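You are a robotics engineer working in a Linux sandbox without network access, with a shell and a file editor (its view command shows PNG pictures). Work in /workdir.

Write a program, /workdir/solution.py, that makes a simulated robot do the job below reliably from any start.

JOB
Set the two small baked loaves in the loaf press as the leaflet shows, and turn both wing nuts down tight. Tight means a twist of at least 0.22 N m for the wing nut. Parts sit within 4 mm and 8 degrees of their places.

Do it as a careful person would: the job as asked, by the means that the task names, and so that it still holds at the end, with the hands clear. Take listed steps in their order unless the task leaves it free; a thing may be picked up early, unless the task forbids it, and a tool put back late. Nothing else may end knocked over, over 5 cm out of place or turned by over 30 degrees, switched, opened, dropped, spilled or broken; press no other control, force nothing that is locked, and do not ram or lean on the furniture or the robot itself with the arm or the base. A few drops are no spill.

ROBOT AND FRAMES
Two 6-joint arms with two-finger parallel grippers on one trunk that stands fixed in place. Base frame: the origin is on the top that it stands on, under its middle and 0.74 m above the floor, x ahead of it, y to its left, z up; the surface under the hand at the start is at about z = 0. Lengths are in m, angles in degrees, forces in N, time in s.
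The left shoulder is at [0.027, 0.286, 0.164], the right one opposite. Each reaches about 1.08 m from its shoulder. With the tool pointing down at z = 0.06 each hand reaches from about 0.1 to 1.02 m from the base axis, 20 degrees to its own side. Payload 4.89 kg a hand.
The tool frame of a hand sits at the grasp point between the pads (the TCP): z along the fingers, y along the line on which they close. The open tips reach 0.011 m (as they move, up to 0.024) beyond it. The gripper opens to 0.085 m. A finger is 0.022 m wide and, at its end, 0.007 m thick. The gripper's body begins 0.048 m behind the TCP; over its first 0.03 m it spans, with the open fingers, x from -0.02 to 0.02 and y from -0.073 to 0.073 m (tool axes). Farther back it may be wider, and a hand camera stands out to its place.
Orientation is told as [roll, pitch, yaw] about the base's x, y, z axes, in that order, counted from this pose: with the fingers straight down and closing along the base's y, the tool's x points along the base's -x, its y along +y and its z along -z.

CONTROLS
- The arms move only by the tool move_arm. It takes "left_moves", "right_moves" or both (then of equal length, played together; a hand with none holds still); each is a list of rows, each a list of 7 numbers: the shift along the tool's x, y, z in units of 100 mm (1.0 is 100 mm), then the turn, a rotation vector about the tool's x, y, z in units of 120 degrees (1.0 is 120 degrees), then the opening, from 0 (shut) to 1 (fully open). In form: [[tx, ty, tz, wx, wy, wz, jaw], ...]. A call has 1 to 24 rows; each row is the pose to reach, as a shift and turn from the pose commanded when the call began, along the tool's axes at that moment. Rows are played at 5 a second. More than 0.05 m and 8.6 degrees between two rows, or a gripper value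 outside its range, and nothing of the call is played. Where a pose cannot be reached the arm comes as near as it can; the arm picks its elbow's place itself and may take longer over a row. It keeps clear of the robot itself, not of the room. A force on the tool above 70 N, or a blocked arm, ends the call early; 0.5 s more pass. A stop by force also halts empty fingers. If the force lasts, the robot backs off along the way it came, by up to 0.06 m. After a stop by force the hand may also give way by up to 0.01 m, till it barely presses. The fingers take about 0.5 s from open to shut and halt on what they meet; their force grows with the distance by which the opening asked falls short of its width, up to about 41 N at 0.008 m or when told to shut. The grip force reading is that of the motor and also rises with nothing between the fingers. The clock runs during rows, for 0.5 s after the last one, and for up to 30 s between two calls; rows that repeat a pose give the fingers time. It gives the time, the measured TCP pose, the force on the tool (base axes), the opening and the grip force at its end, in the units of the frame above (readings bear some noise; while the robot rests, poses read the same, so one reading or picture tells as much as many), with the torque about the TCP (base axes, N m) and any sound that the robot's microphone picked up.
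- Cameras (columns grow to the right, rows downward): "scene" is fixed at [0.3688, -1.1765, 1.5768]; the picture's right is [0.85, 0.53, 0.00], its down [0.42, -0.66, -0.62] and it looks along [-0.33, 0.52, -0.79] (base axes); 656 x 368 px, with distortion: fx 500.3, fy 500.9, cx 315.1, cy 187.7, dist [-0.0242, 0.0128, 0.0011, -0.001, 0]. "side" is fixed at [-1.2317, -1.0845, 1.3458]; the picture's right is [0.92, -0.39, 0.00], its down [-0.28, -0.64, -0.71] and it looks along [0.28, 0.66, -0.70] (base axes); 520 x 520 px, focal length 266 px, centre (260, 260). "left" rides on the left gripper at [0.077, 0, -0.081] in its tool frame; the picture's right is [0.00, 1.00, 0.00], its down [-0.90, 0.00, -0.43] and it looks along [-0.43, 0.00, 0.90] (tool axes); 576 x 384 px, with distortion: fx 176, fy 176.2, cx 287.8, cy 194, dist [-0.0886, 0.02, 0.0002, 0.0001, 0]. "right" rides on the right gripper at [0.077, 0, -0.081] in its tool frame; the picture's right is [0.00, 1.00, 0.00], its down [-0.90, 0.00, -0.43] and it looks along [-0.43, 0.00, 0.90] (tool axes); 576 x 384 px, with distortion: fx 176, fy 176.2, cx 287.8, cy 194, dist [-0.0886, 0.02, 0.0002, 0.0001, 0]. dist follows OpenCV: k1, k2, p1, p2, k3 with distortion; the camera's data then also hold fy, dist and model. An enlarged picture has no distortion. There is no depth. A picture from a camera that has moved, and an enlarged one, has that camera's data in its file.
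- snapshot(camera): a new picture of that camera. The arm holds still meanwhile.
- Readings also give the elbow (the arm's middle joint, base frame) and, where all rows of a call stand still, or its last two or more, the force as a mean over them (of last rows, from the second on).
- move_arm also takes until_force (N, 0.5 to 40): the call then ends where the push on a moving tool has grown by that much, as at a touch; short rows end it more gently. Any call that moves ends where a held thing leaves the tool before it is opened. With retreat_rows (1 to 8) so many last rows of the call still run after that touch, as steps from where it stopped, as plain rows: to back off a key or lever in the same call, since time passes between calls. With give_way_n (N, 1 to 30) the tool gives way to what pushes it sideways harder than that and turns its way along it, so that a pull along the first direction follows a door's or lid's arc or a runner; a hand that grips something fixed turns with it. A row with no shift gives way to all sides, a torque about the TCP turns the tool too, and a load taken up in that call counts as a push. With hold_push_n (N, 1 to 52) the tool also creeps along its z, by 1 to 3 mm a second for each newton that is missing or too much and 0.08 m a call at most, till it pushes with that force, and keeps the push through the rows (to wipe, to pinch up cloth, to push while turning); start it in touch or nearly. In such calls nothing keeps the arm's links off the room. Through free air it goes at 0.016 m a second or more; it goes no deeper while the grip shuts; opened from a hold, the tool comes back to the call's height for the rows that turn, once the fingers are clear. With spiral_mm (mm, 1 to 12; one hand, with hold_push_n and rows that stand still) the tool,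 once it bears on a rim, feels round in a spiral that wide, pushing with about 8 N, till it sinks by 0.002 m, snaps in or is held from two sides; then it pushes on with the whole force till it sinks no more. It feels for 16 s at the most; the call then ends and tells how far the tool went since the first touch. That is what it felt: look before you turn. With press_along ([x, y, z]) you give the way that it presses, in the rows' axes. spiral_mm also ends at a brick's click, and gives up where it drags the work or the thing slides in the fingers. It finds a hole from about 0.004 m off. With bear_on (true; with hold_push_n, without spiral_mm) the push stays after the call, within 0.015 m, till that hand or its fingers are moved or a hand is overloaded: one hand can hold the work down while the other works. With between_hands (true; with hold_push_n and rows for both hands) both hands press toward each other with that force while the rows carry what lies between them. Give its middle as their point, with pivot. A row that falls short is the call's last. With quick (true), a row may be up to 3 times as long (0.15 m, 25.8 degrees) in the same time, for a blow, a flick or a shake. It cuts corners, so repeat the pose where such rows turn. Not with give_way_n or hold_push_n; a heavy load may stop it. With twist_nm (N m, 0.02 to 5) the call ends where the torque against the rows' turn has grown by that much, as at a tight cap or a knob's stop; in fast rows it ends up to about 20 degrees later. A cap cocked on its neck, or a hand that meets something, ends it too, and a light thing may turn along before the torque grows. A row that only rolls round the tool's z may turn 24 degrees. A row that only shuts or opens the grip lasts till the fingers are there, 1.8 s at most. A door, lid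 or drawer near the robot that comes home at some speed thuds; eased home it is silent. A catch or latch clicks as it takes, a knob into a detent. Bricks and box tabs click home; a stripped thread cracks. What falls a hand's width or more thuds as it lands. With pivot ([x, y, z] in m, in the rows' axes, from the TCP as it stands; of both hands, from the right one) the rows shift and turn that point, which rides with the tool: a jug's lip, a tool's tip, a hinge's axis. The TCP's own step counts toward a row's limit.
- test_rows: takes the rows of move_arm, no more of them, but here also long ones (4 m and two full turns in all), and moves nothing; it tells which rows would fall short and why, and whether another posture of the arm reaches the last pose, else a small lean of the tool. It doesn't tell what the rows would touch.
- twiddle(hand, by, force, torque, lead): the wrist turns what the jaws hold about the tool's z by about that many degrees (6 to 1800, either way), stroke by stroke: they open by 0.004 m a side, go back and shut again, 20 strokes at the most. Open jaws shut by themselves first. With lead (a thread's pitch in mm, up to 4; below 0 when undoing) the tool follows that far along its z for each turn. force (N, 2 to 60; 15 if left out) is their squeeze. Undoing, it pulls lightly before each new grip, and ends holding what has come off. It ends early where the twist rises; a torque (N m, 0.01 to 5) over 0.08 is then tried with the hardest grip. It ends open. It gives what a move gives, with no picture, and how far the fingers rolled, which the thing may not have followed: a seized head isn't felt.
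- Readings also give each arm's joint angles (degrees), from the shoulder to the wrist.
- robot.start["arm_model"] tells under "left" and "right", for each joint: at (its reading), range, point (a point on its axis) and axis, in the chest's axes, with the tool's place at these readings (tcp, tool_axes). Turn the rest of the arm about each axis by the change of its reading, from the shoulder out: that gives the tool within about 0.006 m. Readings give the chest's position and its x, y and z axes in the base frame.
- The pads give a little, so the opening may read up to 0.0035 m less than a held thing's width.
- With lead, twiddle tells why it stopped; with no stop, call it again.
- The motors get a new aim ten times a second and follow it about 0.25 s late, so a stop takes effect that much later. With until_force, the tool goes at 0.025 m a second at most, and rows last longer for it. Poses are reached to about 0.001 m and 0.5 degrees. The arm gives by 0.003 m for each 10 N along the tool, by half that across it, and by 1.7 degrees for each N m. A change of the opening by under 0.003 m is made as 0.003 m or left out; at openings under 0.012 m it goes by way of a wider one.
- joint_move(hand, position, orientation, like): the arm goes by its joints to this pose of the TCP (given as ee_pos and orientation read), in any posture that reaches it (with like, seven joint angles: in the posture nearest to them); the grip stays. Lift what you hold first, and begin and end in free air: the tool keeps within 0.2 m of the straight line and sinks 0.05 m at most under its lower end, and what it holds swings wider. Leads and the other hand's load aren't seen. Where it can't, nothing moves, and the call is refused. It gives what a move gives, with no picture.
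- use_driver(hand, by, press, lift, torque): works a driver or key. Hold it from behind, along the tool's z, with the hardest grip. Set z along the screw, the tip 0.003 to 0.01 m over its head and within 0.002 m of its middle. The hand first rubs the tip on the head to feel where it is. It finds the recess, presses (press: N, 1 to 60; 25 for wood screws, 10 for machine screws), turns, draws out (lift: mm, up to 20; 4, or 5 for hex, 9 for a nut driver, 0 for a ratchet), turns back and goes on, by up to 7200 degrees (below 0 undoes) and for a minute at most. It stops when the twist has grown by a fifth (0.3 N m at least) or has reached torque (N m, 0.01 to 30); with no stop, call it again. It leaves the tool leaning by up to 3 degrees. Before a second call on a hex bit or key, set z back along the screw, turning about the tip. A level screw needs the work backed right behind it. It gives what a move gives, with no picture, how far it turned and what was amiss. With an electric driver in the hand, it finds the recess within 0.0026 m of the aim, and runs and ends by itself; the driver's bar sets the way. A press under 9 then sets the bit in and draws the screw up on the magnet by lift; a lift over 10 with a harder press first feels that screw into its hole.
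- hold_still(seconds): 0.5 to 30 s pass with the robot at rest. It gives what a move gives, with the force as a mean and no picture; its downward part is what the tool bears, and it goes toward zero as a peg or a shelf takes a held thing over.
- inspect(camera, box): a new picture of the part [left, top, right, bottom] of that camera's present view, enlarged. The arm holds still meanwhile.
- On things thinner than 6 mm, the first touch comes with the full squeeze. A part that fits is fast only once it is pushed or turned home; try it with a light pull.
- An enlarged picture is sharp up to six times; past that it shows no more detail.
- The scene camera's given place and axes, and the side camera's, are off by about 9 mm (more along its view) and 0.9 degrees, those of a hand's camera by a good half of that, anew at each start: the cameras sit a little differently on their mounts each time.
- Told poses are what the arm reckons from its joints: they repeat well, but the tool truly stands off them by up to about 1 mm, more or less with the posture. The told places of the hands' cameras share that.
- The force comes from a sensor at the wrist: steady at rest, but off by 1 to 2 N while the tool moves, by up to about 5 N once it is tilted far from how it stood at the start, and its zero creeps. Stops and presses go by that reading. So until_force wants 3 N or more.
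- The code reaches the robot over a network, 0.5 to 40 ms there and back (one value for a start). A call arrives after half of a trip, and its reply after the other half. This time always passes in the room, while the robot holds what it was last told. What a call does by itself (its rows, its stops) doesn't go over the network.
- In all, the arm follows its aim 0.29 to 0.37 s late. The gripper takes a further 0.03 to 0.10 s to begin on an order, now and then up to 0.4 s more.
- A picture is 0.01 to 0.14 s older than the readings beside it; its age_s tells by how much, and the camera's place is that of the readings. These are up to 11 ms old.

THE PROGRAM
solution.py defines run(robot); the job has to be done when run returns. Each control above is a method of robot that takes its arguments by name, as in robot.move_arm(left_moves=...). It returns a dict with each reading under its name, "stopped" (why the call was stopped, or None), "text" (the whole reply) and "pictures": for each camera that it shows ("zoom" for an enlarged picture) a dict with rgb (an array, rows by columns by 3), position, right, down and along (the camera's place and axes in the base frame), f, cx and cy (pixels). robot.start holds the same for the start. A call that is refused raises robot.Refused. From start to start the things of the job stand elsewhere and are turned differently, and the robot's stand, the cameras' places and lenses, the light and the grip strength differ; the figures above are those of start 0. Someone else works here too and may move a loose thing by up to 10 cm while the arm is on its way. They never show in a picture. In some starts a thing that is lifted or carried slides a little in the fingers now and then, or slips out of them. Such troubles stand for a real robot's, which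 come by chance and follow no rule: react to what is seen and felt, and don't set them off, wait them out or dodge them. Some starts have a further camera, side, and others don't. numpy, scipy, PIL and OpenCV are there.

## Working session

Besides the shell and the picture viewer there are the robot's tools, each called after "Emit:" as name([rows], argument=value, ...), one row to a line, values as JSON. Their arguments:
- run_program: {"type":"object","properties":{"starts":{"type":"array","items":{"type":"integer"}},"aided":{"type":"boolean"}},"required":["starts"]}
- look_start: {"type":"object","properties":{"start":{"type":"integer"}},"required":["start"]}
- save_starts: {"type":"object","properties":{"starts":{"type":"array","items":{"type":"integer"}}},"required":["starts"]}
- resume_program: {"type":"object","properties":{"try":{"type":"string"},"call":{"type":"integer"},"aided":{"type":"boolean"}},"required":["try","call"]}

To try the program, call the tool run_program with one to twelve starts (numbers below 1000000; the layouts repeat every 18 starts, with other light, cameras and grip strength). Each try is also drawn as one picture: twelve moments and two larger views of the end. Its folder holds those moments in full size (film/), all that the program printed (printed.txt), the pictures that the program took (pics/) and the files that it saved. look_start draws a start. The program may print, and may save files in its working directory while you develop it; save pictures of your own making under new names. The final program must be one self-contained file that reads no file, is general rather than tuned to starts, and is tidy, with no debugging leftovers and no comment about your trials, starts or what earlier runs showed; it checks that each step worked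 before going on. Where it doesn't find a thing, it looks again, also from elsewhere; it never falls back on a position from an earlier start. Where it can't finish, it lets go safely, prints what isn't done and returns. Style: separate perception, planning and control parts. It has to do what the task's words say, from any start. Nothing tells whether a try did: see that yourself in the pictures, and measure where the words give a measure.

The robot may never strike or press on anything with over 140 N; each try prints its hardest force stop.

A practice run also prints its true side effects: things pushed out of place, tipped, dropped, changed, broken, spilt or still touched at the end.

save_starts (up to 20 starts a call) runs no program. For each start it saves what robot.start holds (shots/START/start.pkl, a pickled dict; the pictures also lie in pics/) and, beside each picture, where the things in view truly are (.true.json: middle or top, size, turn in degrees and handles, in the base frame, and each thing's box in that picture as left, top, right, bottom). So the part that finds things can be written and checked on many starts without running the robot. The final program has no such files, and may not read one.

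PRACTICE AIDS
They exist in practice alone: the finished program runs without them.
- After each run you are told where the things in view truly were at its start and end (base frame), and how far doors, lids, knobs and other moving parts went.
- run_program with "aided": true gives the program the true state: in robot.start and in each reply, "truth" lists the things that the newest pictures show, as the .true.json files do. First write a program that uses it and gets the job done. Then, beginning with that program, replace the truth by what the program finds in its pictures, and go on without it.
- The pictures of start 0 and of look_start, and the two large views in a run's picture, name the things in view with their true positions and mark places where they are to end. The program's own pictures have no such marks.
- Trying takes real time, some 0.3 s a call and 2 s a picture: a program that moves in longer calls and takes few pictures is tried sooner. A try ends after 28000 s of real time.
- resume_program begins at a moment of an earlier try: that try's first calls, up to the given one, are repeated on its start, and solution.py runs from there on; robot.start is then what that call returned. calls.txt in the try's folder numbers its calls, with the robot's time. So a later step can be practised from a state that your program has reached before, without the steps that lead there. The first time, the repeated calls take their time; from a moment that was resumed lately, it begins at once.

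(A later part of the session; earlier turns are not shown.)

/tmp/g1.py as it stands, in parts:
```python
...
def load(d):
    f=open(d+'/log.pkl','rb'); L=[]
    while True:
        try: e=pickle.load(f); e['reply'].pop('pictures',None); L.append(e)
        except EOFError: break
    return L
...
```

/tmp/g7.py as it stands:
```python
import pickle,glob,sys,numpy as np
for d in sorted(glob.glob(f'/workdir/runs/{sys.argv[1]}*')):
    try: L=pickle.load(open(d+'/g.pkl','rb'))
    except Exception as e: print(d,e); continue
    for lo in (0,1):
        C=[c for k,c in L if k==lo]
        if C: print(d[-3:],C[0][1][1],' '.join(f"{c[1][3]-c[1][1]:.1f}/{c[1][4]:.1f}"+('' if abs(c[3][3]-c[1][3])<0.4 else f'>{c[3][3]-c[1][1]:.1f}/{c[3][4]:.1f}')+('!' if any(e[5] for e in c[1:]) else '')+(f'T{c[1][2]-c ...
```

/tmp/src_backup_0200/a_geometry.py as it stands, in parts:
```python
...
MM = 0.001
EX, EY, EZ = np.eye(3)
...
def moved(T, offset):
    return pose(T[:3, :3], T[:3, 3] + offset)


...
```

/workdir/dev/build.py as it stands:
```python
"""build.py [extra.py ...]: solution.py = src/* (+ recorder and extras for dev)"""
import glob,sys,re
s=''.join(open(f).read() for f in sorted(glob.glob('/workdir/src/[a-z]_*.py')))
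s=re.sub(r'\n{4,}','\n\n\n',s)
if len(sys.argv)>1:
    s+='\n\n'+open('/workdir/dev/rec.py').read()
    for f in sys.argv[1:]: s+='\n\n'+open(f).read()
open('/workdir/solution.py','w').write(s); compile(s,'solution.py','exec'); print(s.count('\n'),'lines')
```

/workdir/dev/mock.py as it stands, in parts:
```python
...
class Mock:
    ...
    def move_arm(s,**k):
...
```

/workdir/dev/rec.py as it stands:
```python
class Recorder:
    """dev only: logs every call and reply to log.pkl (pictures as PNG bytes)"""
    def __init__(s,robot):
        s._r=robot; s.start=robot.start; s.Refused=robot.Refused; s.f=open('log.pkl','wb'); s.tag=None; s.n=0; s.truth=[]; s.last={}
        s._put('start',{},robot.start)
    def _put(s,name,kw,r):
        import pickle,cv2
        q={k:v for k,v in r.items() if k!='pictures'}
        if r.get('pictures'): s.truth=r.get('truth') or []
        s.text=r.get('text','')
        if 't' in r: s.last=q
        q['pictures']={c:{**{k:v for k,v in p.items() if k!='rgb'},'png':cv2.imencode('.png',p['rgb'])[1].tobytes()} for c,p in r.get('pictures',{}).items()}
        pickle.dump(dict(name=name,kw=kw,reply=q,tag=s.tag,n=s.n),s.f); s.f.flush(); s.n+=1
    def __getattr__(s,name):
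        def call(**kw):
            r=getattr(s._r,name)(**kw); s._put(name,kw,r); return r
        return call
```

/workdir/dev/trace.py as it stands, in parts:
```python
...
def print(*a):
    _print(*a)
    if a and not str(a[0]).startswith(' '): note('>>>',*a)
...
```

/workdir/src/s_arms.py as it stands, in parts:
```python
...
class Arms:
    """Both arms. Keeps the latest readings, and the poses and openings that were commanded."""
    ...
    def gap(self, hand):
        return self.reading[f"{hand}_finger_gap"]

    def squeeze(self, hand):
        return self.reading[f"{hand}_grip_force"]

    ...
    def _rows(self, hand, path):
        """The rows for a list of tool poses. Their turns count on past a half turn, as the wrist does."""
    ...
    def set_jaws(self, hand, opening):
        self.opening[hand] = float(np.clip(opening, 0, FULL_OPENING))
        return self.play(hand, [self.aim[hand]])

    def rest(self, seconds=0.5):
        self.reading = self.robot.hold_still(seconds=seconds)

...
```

```bash
cd /workdir; python3 /tmp/g7.py 023
```

```text
t36 36.5 1.9/6.8T1.7 0.0/8.8>-0.7/7.1T2.4 0.0/7.2>-0.7/6.4 1.3/4.3T2.1 2.2/0.3>-0.7/2.0!T1.6 0.6/1.0!T2.7 -1.0/2.2 1.3/0.2>0.3/1.2!T2.5 0.0/1.8>-0.7/1.4T1.5 0.3/2.0!T2.5
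t36 35.5 -3.2/19.0>0.3/1.2! 0.3/1.8T2.1 1.0/0.4>-0.6/2.0!T1.5 0.3/0.9!T2.5 0.3/1.2T1.5 1.3/0.1>0.3/1.4!T2.4 0.3/1.1! -0.3/1.7T2.3 0.0/2.2 0.0/1.6!T2.2
t54 36.5 0.6/0.5!T1.6 0.3/1.3!T2.2 -0.5/1.6>-1.0/1.7 -1.0/1.9T2.4 -1.0/2.5 0.3/1.6!T2.2 -1.0/1.9 -1.0/2.4T2.2 0.3/2.2! -1.0/1.6T2.4
t54 35.5 1.0/7.9!T1.9 0.5/1.9>0.0/1.2!T2.4 -0.8/2.0 -1.1/2.0T2.2 0.0/1.4! 0.0/1.4!T2.2 -0.8/1.8 -0.8/1.6T2.4 -0.8/1.6 -0.3/2.0>-0.8/1.2T2.4
t55 36.5 1.0/4.4>0.2/1.6!T1.9 0.7/1.7>0.2/1.2!T2.6 0.2/2.1 -0.4/2.1!T2.3 1.6/0.4>0.2/1.9! 0.2/1.8T2.0 0.2/2.4 0.2/1.2!T2.2 1.0/0.0!T1.5 -0.9/2.2!T2.1
t55 35.5 0.1/9.9!T1.7 0.6/2.2>0.1/2.0T2.0 0.9/1.5!T1.4 1.2/1.0>-0.8/2.2!T2.4 1.2/0.8! -0.2/2.0T2.0 0.9/1.0!T1.4 0.6/1.1!T2.0 0.1/1.9 0.6/1.6!T2.3
t56 35.5 2.3/7.5>1.6/6.4 2.3/6.2T2.2 2.3/6.7 2.3/6.5T2.2 2.3/6.9 2.3/6.4T2.2 2.3/7.2 2.3/7.1T2.3 2.3/6.2 2.3/6.3T2.2
t57 36.5 2.7/6.9T1.8 2.7/6.8T2.7 2.7/7.3 2.7/7.2T2.6 2.4/7.3 2.7/6.7T2.7 2.4/7.3 2.7/7.1T2.7 2.7/6.6T1.7 2.7/6.7T2.6
t60 36.5 1.6/7.5T1.5 0.3/9.4!T2.0 0.6/2.0 1.3/2.0>0.6/1.1!T2.4 0.3/1.5 -0.7/2.8T2.2 1.9/0.2>-0.7/1.9!T1.5 -0.7/1.8T2.2 0.6/1.7!T1.7 0.0/2.3T2.1
t60 35.5 1.6/6.1T1.8 1.0/8.6>0.0/3.1!T1.9 -0.3/2.2 0.3/1.6T2.0 -0.3/2.1! 0.3/1.1!T2.5 1.3/0.1>-0.3/1.5! 0.3/1.2!T2.0 0.3/1.2 -0.3/2.5!T2.1
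t62 36.5 0.9/8.3T1.7 2.0/7.5T2.1 -0.5/8.8 1.7/0.4>0.6/0.4!T2.6 -1.2/2.5 -0.1/1.6!T2.1 0.2/1.3! -1.2/2.2T2.3 0.2/1.5 -0.9/1.5!T2.3
t63 36.5 2.7/7.0 2.0/8.1T2.7 2.0/7.0 2.0/7.1T2.1 2.0/6.9 2.0/7.2T2.1 2.0/6.9 2.0/7.6T2.1 2.0/7.1 2.0/6.9T2.1
t63 35.5 2.6/9.2>1.9/8.7 2.6/8.7T2.1 1.9/8.7T1.7 2.6/8.2T2.1 2.6/7.9 2.6/8.2T2.1 2.6/7.8 2.6/7.6T2.1 1.9/9.2T1.7 2.6/8.0T2.1
t64 36.5 2.7/6.6T1.8 2.7/6.9T2.9 2.3/6.6T1.8 2.7/6.3T3.1 3.0/6.0T1.8 2.7/5.9T2.2 2.7/5.7 2.7/5.6T2.2 2.7/6.5 2.7/6.1T2.3
t64 35.5 3.3/7.2T1.8 3.3/7.0T2.3 3.0/7.6T1.9 3.0/7.2T2.2 3.0/6.7 3.0/5.8T2.2 3.0/6.7 3.0/6.7T2.2 3.0/6.1 3.0/6.5T2.2
t65 36.5 2.3/7.4T1.6 2.3/7.0T2.7 2.3/7.6>1.9/7.2T1.6 2.3/7.3>1.9/7.6T2.7 2.3/7.7>1.9/7.1T1.7 2.3/7.7>1.9/6.9T3.0 1.9/8.5T1.6 2.3/7.8T2.0 1.9/7.6T1.6 2.3/7.5>1.9/7.4T3.1
t65 35.5 2.5/7.9T1.6 2.5/7.9T2.7 2.5/7.9T1.7 2.5/7.6T2.7 2.5/8.1T1.7 2.5/7.2T2.7 2.5/8.0T1.6 2.5/7.9T2.7 2.5/8.0T1.7 2.5/7.4T2.8
t66 36.5 2.4/7.3T1.6 2.4/7.2T2.7 2.4/6.8T2.0 2.4/6.9T2.6 2.6/7.3T1.6 2.6/7.2T2.6 2.4/6.6T1.7 2.4/7.1T2.7 2.4/7.2T1.7 2.4/7.3T2.9
t66 35.5 2.0/7.7T1.7 2.0/7.3T2.7 2.0/7.6T1.6 2.0/7.1T2.7 2.0/6.8T1.7 2.0/6.5T2.6 2.0/6.8T1.7 2.0/7.2T2.6 2.0/7.2T1.6 2.0/7.1T2.6
t67 36.5 2.3/7.8T1.8 2.7/7.0T2.8 2.7/7.7T1.7 2.7/7.7T2.8 2.7/7.2T1.7 2.7/7.2T2.9 2.7/7.0T1.7 2.7/7.4T2.9 2.7/6.7T1.7 2.3/7.3T2.8
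t67 35.5 2.9/7.6 2.9/6.7T2.2 2.9/6.7 2.9/6.7T2.2 2.4/7.2T1.7 2.4/6.5T2.8 2.4/7.3T1.8 2.4/7.2T2.8 2.4/7.2T1.7 2.9/6.2>2.4/6.5T2.1
```

```bash
cd /workdir; cat > dev/e12.py <<'E'
import pickle,time,random
def run(robot):
    A=Arms(robot); h='right'; L=[]; sg=[1]
    def rec(tag,a): r=A.reading; L.append((tag,a,r['t'],A.gap(h)*1e3,A.squeeze(h),r['text'][:200]))
    def still(a): A.set_jaws(h,a*MM); rec('still',a)
    def moving(*seq):
        rows=[]; sg[0]*=-1
        for i,a in enumerate(seq):
            A.opening[h]=a*MM; T=moved(A.aim[h],sg[0]*0.002*(i+1)*EZ); rows+=A._rows(h,[T])[h+'_moves']
        A.reading=robot.move_arm(right_moves=rows); A.aim[h]=T; rec('mv%d'%len(seq),seq)
    random.seed(1)
    still(0)
    for c in range(40):
        still(61); still(50.6); still(40+0.1*(c%20))
    for c in range(30):
        still(61); still(50.6); moving(40+0.1*(c%20)); A.rest(1); rec('rest',0)
    for c in range(30):
        still(61); still(50.6); moving(41,41+0.1*(c%15)); A.rest(1); rec('rest',0)
    pickle.dump(L,open('g.pkl','wb'))
E
python3 dev/build.py dev/e12.py
```

```text
2405 lines
```

Emit:
run_program(starts=[54,67], aided=true)

```text
start 54: the program ran to its end; ended at 441 s after 361 calls; force stops 0; side effects: none; picture: runs/024_start54/film.png
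truly, at the start (base frame, m): press base middle [0.202, 0.012, 0.078], turned -99.0 degrees; press bar middle [0.397, 0.045, 0.019], turned -90.0 degrees; press mould middle [0.463, 0.392, 0.038], turned -85.0 degrees; small baked loaf middle [0.38, -0.195, 0.032], turned -87.0 degrees; pressing plate middle [0.461, -0.141, 0.027], turned -105.0 degrees; wooden spacer middle [0.215, 0.211, 0.027], turned 89.0 degrees; black washer middle [0.47, 0.185, 0.022], turned -90.0 degrees; press mould middle [0.401, 0.278, 0.039], turned 160.0 degrees; small baked loaf middle [0.272, -0.256, 0.032], turned 41.0 degrees; pressing plate middle [0.441, -0.301, 0.025], turned -53.0 degrees; wooden spacer middle [0.237, 0.354, 0.027], turned 123.0 degrees; black washer middle [0.47, 0.13, 0.022], turned -90.0 degrees; wing nut middle [0.47, 0.065, 0.023], turned -90.0 degrees; wing nut middle [0.439, 0.044, 0.02], turned -88.0 degrees; loaf press leaflet middle [0.626, 0.037, 0.133], turned -90.0 degrees; green board middle [0.365, 0.045, 0.013], turned -90.0 degrees
truly, at the end (base frame, m): press base middle [0.202, 0.012, 0.078], turned -99.0 degrees; press bar middle [0.397, 0.045, 0.019], turned -90.0 degrees; press mould middle [0.463, 0.392, 0.038], turned -85.0 degrees; small baked loaf middle [0.38, -0.195, 0.032], turned -87.0 degrees; pressing plate middle [0.461, -0.141, 0.027], turned -105.0 degrees; wooden spacer middle [0.215, 0.211, 0.027], turned 89.0 degrees; black washer middle [0.47, 0.185, 0.022], turned -90.0 degrees; press mould middle [0.401, 0.278, 0.039], turned 160.0 degrees; small baked loaf middle [0.272, -0.256, 0.032], turned 41.0 degrees; pressing plate middle [0.441, -0.301, 0.025], turned -53.0 degrees; wooden spacer middle [0.237, 0.354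, 0.027], turned 123.0 degrees; black washer middle [0.47, 0.13, 0.022], turned -90.0 degrees; wing nut middle [0.47, 0.065, 0.023], turned -90.0 degrees; wing nut middle [0.439, 0.044, 0.02], turned -88.0 degrees; loaf press leaflet middle [0.626, 0.037, 0.133], turned -90.0 degrees; green board middle [0.365, 0.045, 0.013], turned -90.0 degrees

start 67: the program ran to its end; ended at 425 s after 361 calls; force stops 0; side effects: none; picture: runs/024_start67/film.png
truly, at the start (base frame, m): press base middle [0.182, 0.025, 0.077], turned -62.0 degrees; press bar middle [0.397, 0.045, 0.019], turned -90.0 degrees; press mould middle [0.478, 0.398, 0.036], turned -8.0 degrees; small baked loaf middle [0.379, -0.215, 0.032], turned -49.0 degrees; pressing plate middle [0.473, -0.11, 0.027], turned -90.0 degrees; wooden spacer middle [0.232, 0.222, 0.027], turned 140.0 degrees; black washer middle [0.47, 0.185, 0.022], turned -90.0 degrees; press mould middle [0.37, 0.29, 0.039], turned -88.0 degrees; small baked loaf middle [0.248, -0.21, 0.032], turned -34.0 degrees; pressing plate middle [0.473, -0.225, 0.027], turned -90.0 degrees; wooden spacer middle [0.171, 0.302, 0.015], turned 97.0 degrees; black washer middle [0.47, 0.13, 0.022], turned -90.0 degrees; wing nut middle [0.35, 0.216, 0.02], turned -2.0 degrees; wing nut middle [0.471, 0.064, 0.02], turned 91.0 degrees; loaf press leaflet middle [0.625, 0.045, 0.133], turned -90.0 degrees; green board middle [0.365, 0.045, 0.013], turned -90.0 degrees
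truly, at the end (base frame, m): press base middle [0.182, 0.025, 0.077], turned -62.0 degrees; press bar middle [0.397, 0.045, 0.019], turned -90.0 degrees; press mould middle [0.478, 0.398, 0.036], turned -8.0 degrees; small baked loaf middle [0.379, -0.215, 0.032], turned -49.0 degrees; pressing plate middle [0.473, -0.11, 0.027], turned -90.0 degrees; wooden spacer middle [0.232, 0.222, 0.027], turned 140.0 degrees; black washer middle [0.47, 0.185, 0.022], turned -90.0 degrees; press mould middle [0.37, 0.29, 0.039], turned -88.0 degrees; small baked loaf middle [0.248, -0.21, 0.032], turned -34.0 degrees; pressing plate middle [0.473, -0.225, 0.027], turned -90.0 degrees; wooden spacer middle [0.171, 0.302, 0.015], turned 97.0 degrees; black washer middle [0.47, 0.13, 0.022], turned -90.0 degrees; wing nut middle [0.35, 0.216, 0.02], turned -2.0 degrees; wing nut middle [0.471, 0.064, 0.02], turned 91.0 degrees; loaf press leaflet middle [0.625, 0.045, 0.133], turned -90.0 degrees; green board middle [0.365, 0.045, 0.013], turned -90.0 degrees
```

```bash
cd /workdir; cat > /tmp/g8.py <<'E'
import pickle,glob,sys,numpy as np
for d in sorted(glob.glob(f'/workdir/runs/{sys.argv[1]}*')):
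    L=pickle.load(open(d+'/g.pkl','rb')); print(d,L[0][3:5]); t=L[0][2]; line=''
    for tag,a,tt,g,f,txt in L[1:]:
        if a==61 and line: print(line); line=''
        line+=f"{tag[:3] if tag!='still' else ''}{np.round(a,1) if a else ''}>{g:.1f} {tt-t:.1f}s | "; t=tt
    print(line)
E
python3 /tmp/g8.py 024 | awk 'NR<=101'
```

```text
/workdir/runs/024_start54 (0.0, 33.5)
61>60.8 1.3s | 50.6>50.9 1.1s | 40.0>40.0 1.1s | 
61>60.8 1.1s | 50.6>50.9 1.1s | 40.1>40.0 1.1s | 
61>60.8 1.1s | 50.6>50.9 1.2s | 40.2>40.0 1.1s | 
61>60.8 1.1s | 50.6>50.9 1.1s | 40.3>40.8 0.9s | 
61>60.8 1.1s | 50.6>50.9 1.1s | 40.4>40.8 1.1s | 
61>60.8 1.1s | 50.6>50.9 1.2s | 40.5>40.8 1.1s | 
61>60.8 1.1s | 50.6>50.9 1.1s | 40.6>40.8 1.1s | 
61>60.8 1.1s | 50.6>50.9 1.1s | 40.7>40.8 1.1s | 
61>60.8 1.1s | 50.6>50.9 1.2s | 40.8>40.8 1.1s | 
61>60.8 1.1s | 50.6>50.9 1.1s | 40.9>40.8 1.5s | 
61>60.8 1.1s | 50.6>50.9 1.1s | 41.0>40.8 1.1s | 
61>60.8 1.1s | 50.6>50.9 1.2s | 41.1>41.6 1.1s | 
61>60.8 1.1s | 50.6>50.9 1.1s | 41.2>41.6 1.1s | 
61>61.6 1.1s | 50.6>50.9 1.1s | 41.3>41.6 1.2s | 
61>61.6 1.1s | 50.6>50.9 1.1s | 41.4>41.6 1.1s | 
61>61.6 1.1s | 50.6>50.9 1.1s | 41.5>41.6 1.1s | 
61>61.6 1.1s | 50.6>50.9 1.1s | 41.6>41.6 1.2s | 
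61>61.6 1.1s | 50.6>50.9 1.1s | 41.7>41.6 1.1s | 
61>61.6 1.1s | 50.6>50.9 1.1s | 41.8>41.6 1.1s | 
61>61.6 1.1s | 50.6>50.9 1.1s | 41.9>41.6 1.2s | 
61>61.6 1.1s | 50.6>50.9 1.1s | 40.0>39.7 1.1s | 
61>61.6 1.1s | 50.6>50.9 1.1s | 40.1>40.8 1.1s | 
61>61.6 1.1s | 50.6>50.9 1.1s | 40.2>40.8 1.2s | 
61>61.6 1.1s | 50.6>50.9 1.1s | 40.3>40.8 1.1s | 
61>61.6 1.1s | 50.6>50.9 1.1s | 40.4>40.8 1.1s | 
61>61.6 1.1s | 50.6>50.9 1.1s | 40.5>40.8 1.2s | 
61>61.6 1.1s | 50.6>50.9 1.1s | 40.6>40.3 1.1s | 
61>61.6 1.1s | 50.6>50.4 1.1s | 40.7>40.3 1.1s | 
61>61.6 1.1s | 50.6>50.4 1.1s | 40.8>40.3 1.2s | 
61>61.6 1.1s | 50.6>50.4 1.1s | 40.9>40.3 1.1s | 
61>61.6 1.1s | 50.6>50.4 1.1s | 41.0>41.6 1.1s | 
61>61.6 1.1s | 50.6>50.4 1.1s | 41.1>41.6 1.2s | 
61>61.6 1.1s | 50.6>50.4 1.1s | 41.2>41.6 1.1s | 
61>61.6 1.1s | 50.6>50.4 1.1s | 41.3>41.6 1.1s | 
61>61.6 1.1s | 50.6>50.4 1.1s | 41.4>41.6 1.2s | 
61>61.6 1.1s | 50.6>50.4 1.1s | 41.5>41.6 1.1s | 
61>61.6 1.1s | 50.6>50.4 1.1s | 41.6>41.6 1.1s | 
61>61.6 1.1s | 50.6>50.4 1.1s | 41.7>41.6 1.1s | 
61>61.6 1.2s | 50.6>50.4 1.1s | 41.8>41.6 1.1s | 
61>61.6 1.1s | 50.6>50.4 1.1s | 41.9>42.4 1.1s | 
61>61.6 1.1s | 50.6>50.4 1.1s | mv1[40.]>40.3 1.6s | res>40.3 1.5s | 
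61>61.6 1.2s | 50.6>50.4 1.1s | mv1[40.1]>40.3 0.9s | res>40.3 1.5s | 
61>61.6 1.1s | 50.6>50.4 1.1s | mv1[40.2]>40.3 1.6s | res>40.3 1.5s | 
61>61.6 1.2s | 50.6>50.4 1.1s | mv1[40.3]>40.3 1.6s | res>40.3 1.5s | 
61>61.6 1.1s | 50.6>50.4 1.1s | mv1[40.4]>40.3 1.6s | res>40.3 1.5s | 
61>61.6 1.1s | 50.6>50.4 1.1s | mv1[40.5]>40.3 1.7s | res>40.3 1.5s | 
61>61.6 1.1s | 50.6>50.4 1.3s | mv1[40.6]>40.3 1.6s | res>40.3 1.5s | 
61>61.6 1.1s | 50.6>50.4 1.1s | mv1[40.7]>40.3 1.6s | res>40.3 1.6s | 
61>61.6 1.1s | 50.6>50.4 1.1s | mv1[40.8]>40.3 0.9s | res>40.3 1.5s | 
61>61.6 1.1s | 50.6>50.4 1.1s | mv1[40.9]>41.6 1.6s | res>41.6 1.5s | 
61>61.6 1.2s | 50.6>50.4 1.1s | mv1[41.]>41.3 1.6s | res>41.3 1.5s | 
61>61.1 1.1s | 50.6>50.4 1.1s | mv1[41.1]>41.3 1.6s | res>41.3 1.5s | 
61>61.1 1.2s | 50.6>50.4 1.1s | mv1[41.2]>41.3 0.9s | res>41.3 1.5s | 
61>61.1 1.1s | 50.6>50.4 1.1s | mv1[41.3]>41.3 1.6s | res>41.3 1.5s | 
61>61.1 1.1s | 50.6>50.4 1.3s | mv1[41.4]>41.3 1.0s | res>41.3 1.5s | 
61>61.1 1.1s | 50.6>50.4 1.1s | mv1[41.5]>41.3 0.9s | res>41.3 1.5s | 
61>61.1 1.1s | 50.6>50.4 1.1s | mv1[41.6]>41.3 1.6s | res>41.3 1.6s | 
61>61.1 1.1s | 50.6>50.4 1.1s | mv1[41.7]>41.3 0.9s | res>41.3 1.5s | 
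61>61.1 1.1s | 50.6>50.4 1.1s | mv1[41.8]>42.4 1.6s | res>42.4 1.5s | 
61>61.1 1.2s | 50.6>50.4 1.1s | mv1[41.9]>42.4 1.6s | res>42.4 1.5s | 
61>61.1 1.1s | 50.6>50.4 1.5s | mv1[40.]>40.3 1.6s | res>40.3 1.5s | 
61>61.1 1.2s | 50.6>50.4 1.1s | mv1[40.1]>40.3 0.9s | res>40.3 1.5s | 
61>61.1 1.1s | 50.6>50.4 0.9s | mv1[40.2]>40.3 1.6s | res>40.3 1.5s | 
61>61.1 1.1s | 50.6>50.4 1.1s | mv1[40.3]>40.3 1.7s | res>40.3 1.5s | 
61>61.1 1.1s | 50.6>50.4 1.1s | mv1[40.4]>40.3 0.9s | res>40.3 1.5s | 
61>61.1 1.1s | 50.6>50.4 1.1s | mv1[40.5]>40.3 1.6s | res>40.3 1.6s | 
61>61.1 1.5s | 50.6>50.4 1.1s | mv1[40.6]>40.3 1.6s | res>40.3 1.5s | 
61>61.1 1.1s | 50.6>50.4 1.1s | mv1[40.7]>41.3 1.6s | res>41.3 1.5s | 
61>61.1 1.1s | 50.6>50.4 1.2s | mv1[40.8]>41.3 0.9s | res>41.3 1.5s | 
61>61.1 1.1s | 50.6>50.4 1.1s | mv1[40.9]>41.3 1.6s | res>41.3 1.5s | 
61>61.1 1.1s | 50.6>50.4 1.2s | mv2[41. 41.]>41.3 1.1s | res>41.3 1.5s | 
61>61.1 1.1s | 50.6>50.4 1.1s | mv2[41.  41.1]>41.3 1.1s | res>41.3 1.5s | 
61>61.1 1.1s | 50.6>50.4 1.1s | mv2[41.  41.2]>41.3 1.1s | res>41.3 1.6s | 
61>61.1 1.1s | 50.6>50.4 1.1s | mv2[41.  41.3]>41.3 1.1s | res>41.3 1.5s | 
61>61.1 1.1s | 50.6>50.4 1.1s | mv2[41.  41.4]>41.3 1.1s | res>41.3 1.6s | 
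61>61.1 1.1s | 50.6>50.4 1.1s | mv2[41.  41.5]>41.3 1.1s | res>41.3 1.5s | 
61>61.1 1.1s | 50.6>50.4 1.1s | mv2[41.  41.6]>41.3 1.1s | res>41.3 1.5s | 
61>61.1 1.1s | 50.6>51.2 1.2s | mv2[41.  41.7]>41.3 1.1s | res>41.3 1.5s | 
61>61.1 1.1s | 50.6>50.4 1.1s | mv2[41.  41.8]>41.3 1.1s | res>41.3 1.5s | 
61>61.1 1.1s | 50.6>51.2 1.1s | mv2[41.  41.9]>42.4 1.2s | res>42.4 1.5s | 
61>61.1 1.1s | 50.6>50.4 0.9s | mv2[41. 42.]>41.9 1.1s | res>41.9 1.5s | 
61>61.1 1.1s | 50.6>51.2 1.1s | mv2[41.  42.1]>41.9 1.8s | res>41.9 1.6s | 
61>60.8 1.1s | 50.6>50.9 1.1s | mv2[41.  42.2]>40.8 1.1s | res>40.8 1.5s | 
61>60.8 1.1s | 50.6>50.9 1.1s | mv2[41.  42.3]>40.8 1.1s | res>40.8 1.5s | 
61>60.8 1.2s | 50.6>50.9 1.1s | mv2[41.  42.4]>42.9 1.8s | res>42.9 1.5s | 
61>60.8 1.1s | 50.6>50.9 1.1s | mv2[41. 41.]>40.8 1.1s | res>40.8 1.5s | 
61>60.8 1.1s | 50.6>50.9 1.2s | mv2[41.  41.1]>40.8 1.1s | res>40.8 1.5s | 
61>60.8 1.1s | 50.6>50.9 1.1s | mv2[41.  41.2]>40.8 1.1s | res>40.8 1.5s | 
61>60.8 1.1s | 50.6>50.9 1.1s | mv2[41.  41.3]>40.8 1.2s | res>40.8 1.5s | 
61>60.8 1.1s | 50.6>50.9 1.1s | mv2[41.  41.4]>40.8 1.1s | res>40.8 1.5s | 
61>60.8 1.1s | 50.6>50.9 1.1s | mv2[41.  41.5]>40.8 1.2s | res>40.8 1.5s | 
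61>60.8 1.1s | 50.6>50.9 1.1s | mv2[41.  41.6]>40.8 1.1s | res>40.8 1.5s | 
61>60.8 1.1s | 50.6>50.9 1.1s | mv2[41.  41.7]>41.9 1.1s | res>41.9 1.6s | 
61>61.1 1.1s | 50.6>51.2 1.1s | mv2[41.  41.8]>42.4 1.1s | res>42.4 1.5s | 
61>61.1 1.5s | 50.6>51.2 1.1s | mv2[41.  41.9]>42.4 1.8s | res>42.4 1.5s | 
61>61.1 1.1s | 50.6>50.4 1.2s | mv2[41. 42.]>42.4 1.8s | res>42.4 1.5s | 
61>61.6 1.1s | 50.6>50.4 1.1s | mv2[41.  42.1]>41.9 1.8s | res>41.9 1.5s | 
61>61.1 1.1s | 50.6>51.2 1.2s | mv2[41.  42.2]>42.4 1.1s | res>42.4 1.5s | 
61>61.1 1.1s | 50.6>50.4 1.1s | mv2[41.  42.3]>42.4 1.8s | res>42.4 1.5s | 
61>61.1 1.1s | 50.6>50.4 1.1s | mv2[41.  42.4]>42.4 1.9s | res>42.4 1.5s | 
```

```bash
cd /workdir; cat /tmp/g4.py /tmp/g5.py; python3 - <<'E'
import pickle
for r in ('019_start62','020_start36','021_start60'):
    L=pickle.load(open(f'/workdir/runs/{r}/g.pkl','rb')); print(r,len(L)); print(L[0]); print(L[1])
E
```

```text
import pickle,sys,glob
for d in sorted(glob.glob(f'runs/{sys.argv[1]}*')):
    try: L=pickle.load(open(f'{d}/g.pkl','rb'))
    except: continue
    t=0; line=''
    for e in L:
        if e[0]=='loaf': print(d,'loaf',e[1]); continue
        if e[0]=='cycle': print('  ',line); line=''; continue
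        dt=e[2]-t; t=e[2]
        if e[1]>49: continue
        line+=f"{e[3]:.1f}/{e[4]:.1f}{'!' if e[5] else ''}"+(f"({dt:.1f}) " if e[0]=='still' else ' ')
import pickle,sys,glob,collections,numpy as np
S=collections.defaultdict(list); k=0
for d in sorted(glob.glob(f'runs/{sys.argv[1]}*')):
    L=pickle.load(open(f'{d}/g.pkl','rb'))
    for i,(lo,s,dd,w,est,c) in enumerate(L):
        ev=any(e[5] for e in c[1:]); F=np.mean([e[4] for e in c[-3:]])
        if F<0.4 and not ev: continue
        S[s,dd].append((ev,w-est,F))
        if ev or w-est>2:
            k+=1
            if k<42 and w>42: print(d[-2:],lo,i,f"s{s} d{dd} w{w:.1f} ask{w-dd:.1f} est{est:.1f}",' '.join(f"{e[3]:.1f}/{e[4]:.1f}{'!' if e[5] else ''}({e[2]-p[2]:.1f})" for p,e in zip(c,c[1:])))
for key in sorted(S):
    a=np.array(S[key]); print(key,'n',len(a),'events',int(a[:,0].sum()),'dents',int((a[:,1]>1.8).sum()),'F',np.median(a[:,2]).round(1))
019_start62 109
('loaf', 0)
('still', 50.6, 16.2, 51.1, 0.1, False, np.float64(1.3))
020_start36 28
(0, 14, 6, 47.0, np.float64(43.35555555555556), [('still', 61.0, 15.7, 61.1, 0.0, False, np.float64(0.2)), ('still', 41.0, 17.3, 41.300000000000004, 0.5, True, np.float64(-0.6)), ('rest', 41.0, 18.3, 41.300000000000004, 1.0, False, np.float64(0.2)), ('short', 41.0, 19.1, 41.300000000000004, 1.5, False, np.float64(0.4)), ('rest', 41.0, 20.2, 41.300000000000004, 1.2, False, np.float64(0.2))])
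(0, 3.5, 4.5, np.float64(43.35555555555556), np.float64(42.355555555555554), [('still', np.float64(46.85555555555556), 24.0, 47.4, 0.2, False, np.float64(0.1)), ('still', np.float64(38.85555555555556), 25.5, 40.0, 1.1, True, np.float64(-0.1)), ('rest', np.float64(38.85555555555556), 26.5, 46.699999999999996, 3.4, False, np.float64(0.6)), ('short', np.float64(38.85555555555556), 27.4, 37.8, 3.0, False, np.float64(1.1)), ('rest', np.float64(38.85555555555556), 28.4, 37.8, 1.8, False, np.float64(1.2))])
021_start60 51
(0, 'still', 10.5, 47.0, np.float64(51.51111111111111), [('still', 50.5, 15.9, 51.2, 0.1, False, np.float64(0.0)), ('still', 36.5, 17.4, 38.4, 7.5, False, np.float64(3.8)), ('rest', 36.5, 18.4, 38.4, 8.0, False, np.float64(3.4)), ('short', 36.5, 19.2, 38.4, 7.4, False, np.float64(3.6)), ('rest', 36.5, 20.2, 38.4, 8.2, False, np.float64(3.2))])
(0, 'short', 9, np.float64(48.12777777777778), np.float64(46.74444444444445), [('still', np.float64(51.62777777777778), 23.2, 51.8, 0.1, False, np.float64(-0.1)), ('short', np.float64(39.12777777777778), 24.2, 40.300000000000004, 4.2, False, np.float64(2.8)), ('rest', np.float64(39.12777777777778), 25.2, 40.300000000000004, 4.2, False, np.float64(2.7)), ('short', np.float64(39.12777777777778), 26.0, 40.300000000000004, 3.9, False, np.float64(2.7)), ('rest', np.float64(39.12777777777778), 27.0, 40.300000000000004, 3.5, False, np.float64(2.8))])
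```

```bash
cd /workdir; cat > /tmp/g9.py <<'E'
import pickle,glob,numpy as np,collections
for d in sorted(glob.glob('runs/02[01]*')):
    L=pickle.load(open(d+'/g.pkl','rb')); ok=[];bad=[]
    for lo,s,dd,w,est,c in L:
        ev=any(e[5] for e in c[1:]) or np.ptp([e[3] for e in c[1:]])>0.8 or w-est>2; F=np.mean([e[4] for e in c[-3:]])
        if F<0.6 and not ev: continue
        if ev: bad.append(f"{s if isinstance(s,float) or isinstance(s,int) else s[:2]}/{dd}:"+f"{c[1][2]-c[0][2]:.1f}s")
        else: ok.append((round(c[1][3]-c[1][1],1),round(F,1),round(c[1][2]-c[0][2],1)))
    print(d[5:],'OK',' '.join(f"{e}/{F}/{t}" for e,F,t in sorted(ok))); print('   BAD',' '.join(bad))
E
python3 /tmp/g9.py
```

```text
020_start36 OK -0.8/5.1/1.2 -0.7/4.0/1.2 -0.6/9.1/1.5 -0.3/3.2/1.2 -0.1/1.6/1.3 -0.1/8.8/1.3 -0.0/1.6/1.3 0.4/0.9/1.5 0.8/3.1/1.1 1.2/3.8/1.1 1.6/5.2/1.1
   BAD 14/6:1.6s 3.5/4.5:1.5s 1/3:1.5s 3.5/6:1.5s 1/6:1.6s 14/4.5:1.5s 1/6:1.0s 14/4.5:1.1s 1/6:1.1s 14/6:1.0s 3.5/4.5:1.1s 3.5/3:1.1s 1/3:0.8s 1/7.5:1.1s 14/3:1.0s
020_start60 OK -1.3/1.9/1.2 -1.1/2.8/1.4 -1.1/3.1/1.0 -1.1/6.7/1.2 -0.7/4.7/1.2 -0.6/2.3/1.0 -0.6/4.3/1.2 -0.5/2.0/1.2 -0.4/1.7/1.1 -0.4/2.5/1.2 -0.4/3.0/1.2 -0.3/1.8/1.2 -0.3/2.6/1.4 -0.3/5.6/1.2 -0.2/1.8/0.9 -0.2/7.1/1.0 0.0/1.4/1.4 0.2/1.4/1.0 0.2/2.2/1.0 0.4/1.7/0.8 0.5/1.0/1.0 0.6/2.0/1.0 0.6/2.8/1.0 0.7/2.4/0.9 0.7/3.4/1.0 0.8/1.9/1.0 0.8/1.9/1.2 0.9/2.8/1.0 0.9/3.1/1.0 0.9/4.4/1.9 1.0/3.2/1.0 1.0/3.3/1.0 1.0/3.8/0.9 1.0/5.5/1.0 1.1/3.6/1.0 1.2/4.4/1.0 1.2/4.6/1.0 1.2/4.6/1.2 1.3/4.5/1.0 1.3/4.7/1.0 1.4/4.7/1.0 1.6/5.1/0.9
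   BAD 1/6:1.4s 14/6:1.1s 3.5/3:1.4s 14/6:1.5s 3.5/6:1.4s 14/7.5:1.6s 3.5/6:1.5s 14/4.5:1.5s 1/4.5:1.1s 1/6:1.4s 14/3:1.8s 1/7.5:1.5s 14/7.5:1.7s
020_start65 OK -2.4/3.2/1.4 -1.0/2.1/1.0 -0.6/2.5/1.0 -0.5/1.6/1.3 -0.4/1.4/1.2 -0.0/2.6/1.3 0.1/1.1/1.2 0.1/1.2/1.0 0.1/2.4/1.3 0.1/2.5/1.0 0.1/2.7/1.0 0.1/2.9/1.3 0.1/3.4/1.3 0.2/1.3/1.3 0.3/0.9/1.4 0.3/1.5/1.3 0.3/2.7/1.3 0.4/1.4/1.0 0.4/3.3/1.1 0.5/1.2/0.8 0.5/1.2/1.0 0.5/1.4/1.5 0.5/2.4/1.0 0.5/2.8/1.2 0.6/1.4/0.8 0.6/1.4/1.0 0.6/1.7/1.0 0.6/2.0/1.1 0.6/4.2/1.0 0.7/1.1/1.1 0.7/2.2/1.1 0.7/2.7/1.0 0.7/2.7/1.0 0.7/3.3/1.0 0.8/1.3/1.1 0.8/1.7/1.0 0.8/1.7/1.1 0.8/2.1/1.0 0.8/2.2/1.0 0.8/2.3/1.0 0.8/2.9/1.0 0.8/4.1/1.1 0.9/1.9/1.1 0.9/2.6/1.4 0.9/3.0/1.1 0.9/3.6/1.0 1.0/2.2/1.0 1.0/2.3/1.0 1.0/2.6/1.0 1.0/3.0/1.0 1.0/3.8/1.0 1.0/4.2/1.5 1.1/2.9/1.0 1.1/3.0/1.2 1.1/3.8/1.4 1.1/3.8/1.7 1.1/5.1/1.4 1.2/2.8/1.1 1.2/3.1/1.0 1.2/3.1/1.0 1.3/1.8/1.1 1.3/3.0/1.1 1.3/3.1/1.1 1.3/3.2/1.2 1.3/3.3/1.2 1.3/4.0/1.6 1.3/4.2/1.0 1.3/4.6/1.0 1.4/3.2/1.0 1.4/4.2/1.0 1.4/4.2/1.1 1.4/4.5/1.1 1.5/3.8/1.1 1.5/4.0/1.1 1.5/4.1/1.0 1.5/4.3/1.0 1.5/4.4/1.1 1.6/3.5/1.2 1.7/4.0/1.1 1.7/4.6/1.0 1.8/3.9/1.0 1.8/4.1/1.0 1.8/4.8/1.2
   BAD 3.5/6:1.7s 14/4.5:1.7s 1/4.5:1.5s 1/6:1.4s 3.5/3:1.7s 3.5/7.5:1.7s 3.5/4.5:1.8s 14/3:1.6s 1/6:1.8s 1/3:1.5s 1/6:1.0s 1/3:1.8s 14/6:1.6s
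020_start66 OK -0.4/1.6/1.3 -0.4/1.8/1.0 -0.4/2.5/1.0 -0.3/1.8/1.0 -0.2/1.4/1.2 -0.2/1.5/1.2 -0.2/1.7/1.0 -0.0/1.7/1.2 0.2/2.0/1.0 0.3/1.0/1.0 0.3/2.4/1.2 0.4/0.8/1.4 0.4/1.3/1.5 0.4/1.5/1.0 0.5/1.0/1.0 0.5/1.6/1.1 0.6/1.1/1.0 0.6/1.3/1.0 0.6/1.4/1.0 0.6/2.0/1.0 0.6/2.0/1.2 0.6/3.1/1.0 0.7/1.2/1.4 0.7/1.8/1.0 0.7/2.3/1.0 0.7/2.9/1.0 0.8/1.2/1.0 0.8/1.9/1.2 0.8/2.1/1.0 0.8/2.5/1.1 0.9/1.8/1.0 0.9/2.2/1.1 1.0/1.8/1.3 1.0/2.5/1.0 1.0/3.9/1.7 1.1/1.7/1.0 1.1/1.9/1.2 1.1/2.1/1.0 1.1/2.4/1.4 1.1/3.0/1.0 1.1/4.0/1.8 1.2/1.9/1.2 1.2/2.3/1.0 1.2/2.7/1.0 1.2/3.2/1.0 1.3/2.2/1.0 1.3/2.5/1.2 1.3/2.8/1.0 1.3/2.8/1.1 1.3/2.8/1.3 1.3/3.1/1.1 1.3/3.2/1.0 1.4/2.4/1.2 1.4/3.0/1.1 1.4/4.4/1.7 1.4/5.1/1.4 1.5/2.4/1.0 1.5/4.0/1.1 1.6/3.4/1.0 1.6/3.8/1.0 1.6/4.0/1.0 1.7/3.8/1.1 1.7/4.1/1.0 1.7/4.2/1.0 1.7/4.3/1.1 1.7/5.3/1.7 1.7/5.4/1.9 1.8/3.4/1.2 1.8/4.1/1.0 1.8/4.5/1.0 2.0/3.8/1.1 2.0/3.8/1.2
   BAD 1/4.5:1.6s 1/6:1.0s 14/6:1.7s 3.5/3:1.3s 14/3:1.8s 1/7.5:1.8s 1/4.5:1.5s 3.5/6:1.6s 1/6:1.9s 1/3:1.6s 14/6:1.9s 14/7.5:2.1s 1/7.5:2.0s 14/4.5:1.5s 3.5/4.5:1.6s 3.5/6:1.6s 1/6:1.7s 14/6:1.0s 3.5/4.5:1.5s 3.5/6:1.7s 1/6:1.7s 1/4.5:1.8s 1/6:1.0s 1/7.5:2.0s
021_start60 OK -1.3/4.6/1.7 -1.1/4.5/1.4 -1.1/6.3/1.2 -1.0/5.1/1.2 -0.7/7.5/1.2 -0.6/3.0/1.2 -0.6/3.1/1.2 -0.6/7.8/1.2 -0.2/1.8/1.2 -0.2/2.0/1.2 -0.2/3.8/1.2 -0.2/5.4/1.2 -0.2/6.8/1.4 -0.2/7.9/1.4 -0.1/6.5/1.4 -0.1/7.8/1.1 0.1/3.3/1.2 0.4/1.6/1.1 0.7/2.9/1.0 0.7/3.8/1.0 0.8/3.5/1.2 0.9/1.8/1.2 0.9/3.1/1.0 0.9/3.2/1.1 1.0/4.2/1.0 1.1/3.4/1.2 1.1/3.4/1.2 1.1/4.2/1.2 1.2/3.9/1.0 1.3/4.4/1.2 1.4/3.0/1.7 1.4/6.4/1.6 1.4/7.2/1.6 1.5/5.0/1.2 1.6/5.5/1.0 1.6/6.7/1.6 1.6/10.4/1.6 1.8/7.3/1.5 1.9/7.7/1.8 1.9/7.8/1.8 1.9/7.9/1.5 2.1/10.4/1.8 2.3/9.9/1.8
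   BAD ra/8:1.7s st/9:2.0s re/7.5:2.0s ra/8:1.6s st/9:2.2s sh/9:1.0s st/7.5:1.0s st/9:2.0s
021_start64 OK -0.1/2.9/1.3 0.3/1.8/2.1 0.5/3.1/1.3 0.6/1.7/2.0 0.6/2.1/1.3 0.7/1.8/1.3 0.7/2.1/1.3 0.8/2.3/1.4 0.9/1.6/1.3 0.9/2.3/1.3 0.9/2.7/1.3 0.9/3.1/1.3 1.0/1.5/2.0 1.0/1.7/1.3 1.0/2.0/1.4 1.0/2.1/1.3 1.1/3.1/1.1 1.1/3.3/1.5 1.2/2.1/1.3 1.2/2.4/1.3 1.2/3.8/1.3 1.3/2.1/1.3 1.3/2.7/1.3 1.3/3.4/1.1 1.3/3.5/1.1 1.3/3.6/1.1 1.3/3.9/1.5 1.3/4.3/1.5 1.4/3.2/1.3 1.4/3.6/1.1 1.4/3.6/1.3 1.5/2.8/1.4 1.5/3.1/1.1 1.5/3.6/1.2 1.5/3.7/1.2 1.5/3.9/1.5 1.5/4.0/1.5 1.5/4.0/1.5 1.5/4.4/1.5 1.6/2.2/1.3 1.6/3.2/1.3 1.6/3.6/1.1 1.6/3.9/1.1 1.6/4.1/1.1 1.7/3.5/1.3 1.7/3.6/1.4 1.7/4.0/1.5 1.8/2.1/1.4 1.8/3.0/1.3 1.8/4.1/1.5 1.8/4.3/1.5 1.8/4.7/1.5 1.8/4.7/1.8 1.9/3.0/1.1 1.9/3.3/1.3 1.9/3.3/1.3 1.9/3.9/1.1 1.9/4.0/1.1 1.9/4.3/1.1 2.0/3.4/1.3 2.0/3.4/1.4 2.0/4.1/1.1 2.0/4.2/1.1 2.0/4.3/1.1 2.1/3.2/1.3 2.1/3.9/1.1 2.1/3.9/1.1 2.1/4.4/1.1 2.2/2.8/1.3 2.2/3.5/1.3 2.2/3.9/2.3 2.2/4.5/1.1 2.3/3.7/1.1 2.3/3.8/2.0 2.3/3.8/2.2 2.3/3.9/1.1 2.3/4.0/1.1 2.3/4.3/1.1 2.3/4.4/1.1 2.3/5.0/1.8 2.3/5.6/1.8 2.4/3.1/1.1 2.4/4.3/1.1 2.4/5.5/1.1 2.4/6.0/1.1 2.5/3.9/1.1 2.5/4.0/1.1 2.5/4.1/1.1 2.5/4.1/1.2 2.5/4.6/1.1 2.5/5.0/1.1 2.5/5.4/1.8 2.5/5.5/1.8 2.5/6.3/1.8 2.6/5.5/1.8 2.6/6.0/1.1 2.6/6.2/1.1 2.6/6.9/1.9 2.7/5.6/1.1 2.7/5.6/1.1 2.7/5.8/1.2 2.7/6.5/1.8 2.8/5.4/2.0 2.8/7.3/1.8 2.9/6.0/1.8 2.9/6.2/1.1 3.0/5.9/1.2
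   BAD re/7.5:2.1s re/7.5:2.2s ra/8:2.5s re/6:2.0s re/7.5:2.0s
021_start65 OK -0.4/5.2/1.5 -0.1/5.2/1.5 -0.0/3.0/1.3 0.1/3.8/1.3 0.3/1.5/1.2 0.5/4.2/1.2 0.5/4.7/1.4 0.6/1.7/1.8 0.6/1.9/1.9 0.6/2.0/1.3 0.6/2.1/1.2 0.7/2.7/1.2 0.8/1.6/1.3 0.8/2.1/1.9 0.8/2.9/1.2 0.8/4.5/1.0 0.9/1.8/1.3 0.9/3.1/1.0 0.9/3.1/1.0 0.9/4.9/1.2 1.0/2.9/1.4 1.0/3.9/1.3 1.1/2.5/1.3 1.1/2.5/1.3 1.1/3.0/1.2 1.2/2.5/1.2 1.2/2.7/1.2 1.2/4.7/1.0 1.2/5.4/1.0 1.3/3.4/1.3 1.3/3.5/1.9 1.3/3.9/1.1 1.3/4.0/1.9 1.3/4.6/1.0 1.3/4.7/1.1 1.3/5.4/1.3 1.3/5.8/1.6 1.4/3.9/1.0 1.4/4.1/1.1 1.4/5.7/1.7 1.4/5.7/1.7 1.5/3.4/1.2 1.5/3.6/1.2 1.5/4.5/1.0 1.5/4.8/1.2 1.6/4.5/1.0 1.6/4.5/1.0 1.6/5.4/1.0 1.6/7.0/1.7 1.7/4.4/1.0 1.7/7.0/1.7 1.8/4.4/1.1 1.8/6.4/1.7 1.8/7.4/1.1 1.8/7.5/1.1 1.9/5.0/1.1 1.9/5.6/1.0 1.9/6.1/1.0 1.9/6.9/1.6 1.9/7.2/1.7 2.0/6.1/1.1 2.1/5.0/1.3 2.1/6.2/1.0 2.1/6.5/1.1 2.1/7.5/1.7 2.2/7.2/1.7 2.2/7.3/1.7 2.3/7.8/1.7 2.3/7.8/1.7
   BAD ra/8:1.9s ra/8:1.8s ra/8:2.0s ra/8:1.9s re/6:1.2s re/9:1.9s ra/8:1.9s re/7.5:1.3s ra/8:2.3s ra/8:2.2s ra/8:1.5s re/7.5:1.9s
021_start66 OK -0.3/2.1/1.2 0.2/1.6/1.2 0.2/2.6/1.2 0.3/2.4/1.2 0.4/2.7/1.8 0.5/2.7/1.2 0.5/3.3/1.9 0.6/1.5/1.2 0.6/1.7/1.2 0.6/3.1/1.8 0.9/1.5/1.8 0.9/1.7/1.2 0.9/2.7/1.8 0.9/3.4/1.6 0.9/4.2/1.2 1.0/2.7/1.2 1.0/3.1/1.2 1.0/3.2/1.0 1.1/1.8/1.2 1.1/2.2/1.8 1.1/2.3/1.2 1.1/3.9/1.8 1.2/1.9/1.3 1.2/2.5/1.2 1.2/2.7/1.0 1.2/2.9/1.2 1.2/4.0/1.6 1.2/4.3/1.8 1.3/2.4/1.2 1.3/2.4/1.3 1.3/3.0/1.2 1.3/3.3/1.2 1.3/3.7/1.3 1.3/4.0/1.0 1.3/4.1/1.8 1.3/4.3/1.6 1.3/4.3/1.7 1.3/4.6/1.8 1.4/2.1/1.2 1.4/3.3/1.2 1.4/3.8/1.0 1.4/4.4/1.7 1.4/4.5/1.1 1.4/4.6/1.6 1.4/5.0/1.7 1.5/3.7/1.0 1.5/5.0/1.9 1.5/5.9/2.0 1.5/6.1/1.7 1.6/3.0/1.2 1.6/3.2/1.8 1.6/3.6/1.0 1.6/4.7/1.8 1.6/4.9/1.7 1.6/5.0/1.4 1.6/5.2/1.2 1.6/5.4/1.7 1.7/3.5/1.0 1.7/4.0/2.3 1.7/4.2/2.1 1.7/4.7/1.7 1.7/5.4/1.9 1.7/6.3/1.6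 1.8/3.3/1.2 1.8/3.8/1.3 1.8/4.5/1.8 1.8/5.0/1.2 1.8/5.2/1.0 1.8/5.2/1.8 1.8/6.3/1.6 1.8/6.8/1.7 1.8/7.0/1.6 1.9/5.0/1.6 1.9/7.0/1.6 2.0/4.8/1.6 2.0/5.5/1.7 2.0/7.0/1.0 2.1/3.8/1.0 2.1/4.9/1.0 2.1/7.5/1.6 2.2/5.5/1.7 2.2/5.7/1.6 2.2/7.5/1.7 2.3/4.9/2.0 2.3/5.3/1.0 2.3/5.5/1.0 2.3/6.3/1.6 2.4/6.2/1.7 2.4/7.2/1.6 2.4/7.6/1.6 2.6/7.5/1.6 2.7/7.1/1.8 2.7/9.3/1.6 2.8/8.9/1.6 2.9/9.0/1.6
   BAD ra/8:2.2s ra/8:1.5s ra/8:1.7s re/9:1.8s ra/8:2.1s re/7.5:1.2s re/6:1.9s ra/8:1.5s ra/8:2.3s re/6:1.9s ra/8:1.7s ra/8:1.5s re/9:1.8s ra/8:1.4s re/7.5:2.2s ra/8:2.0s st/7.5:1.0s
```

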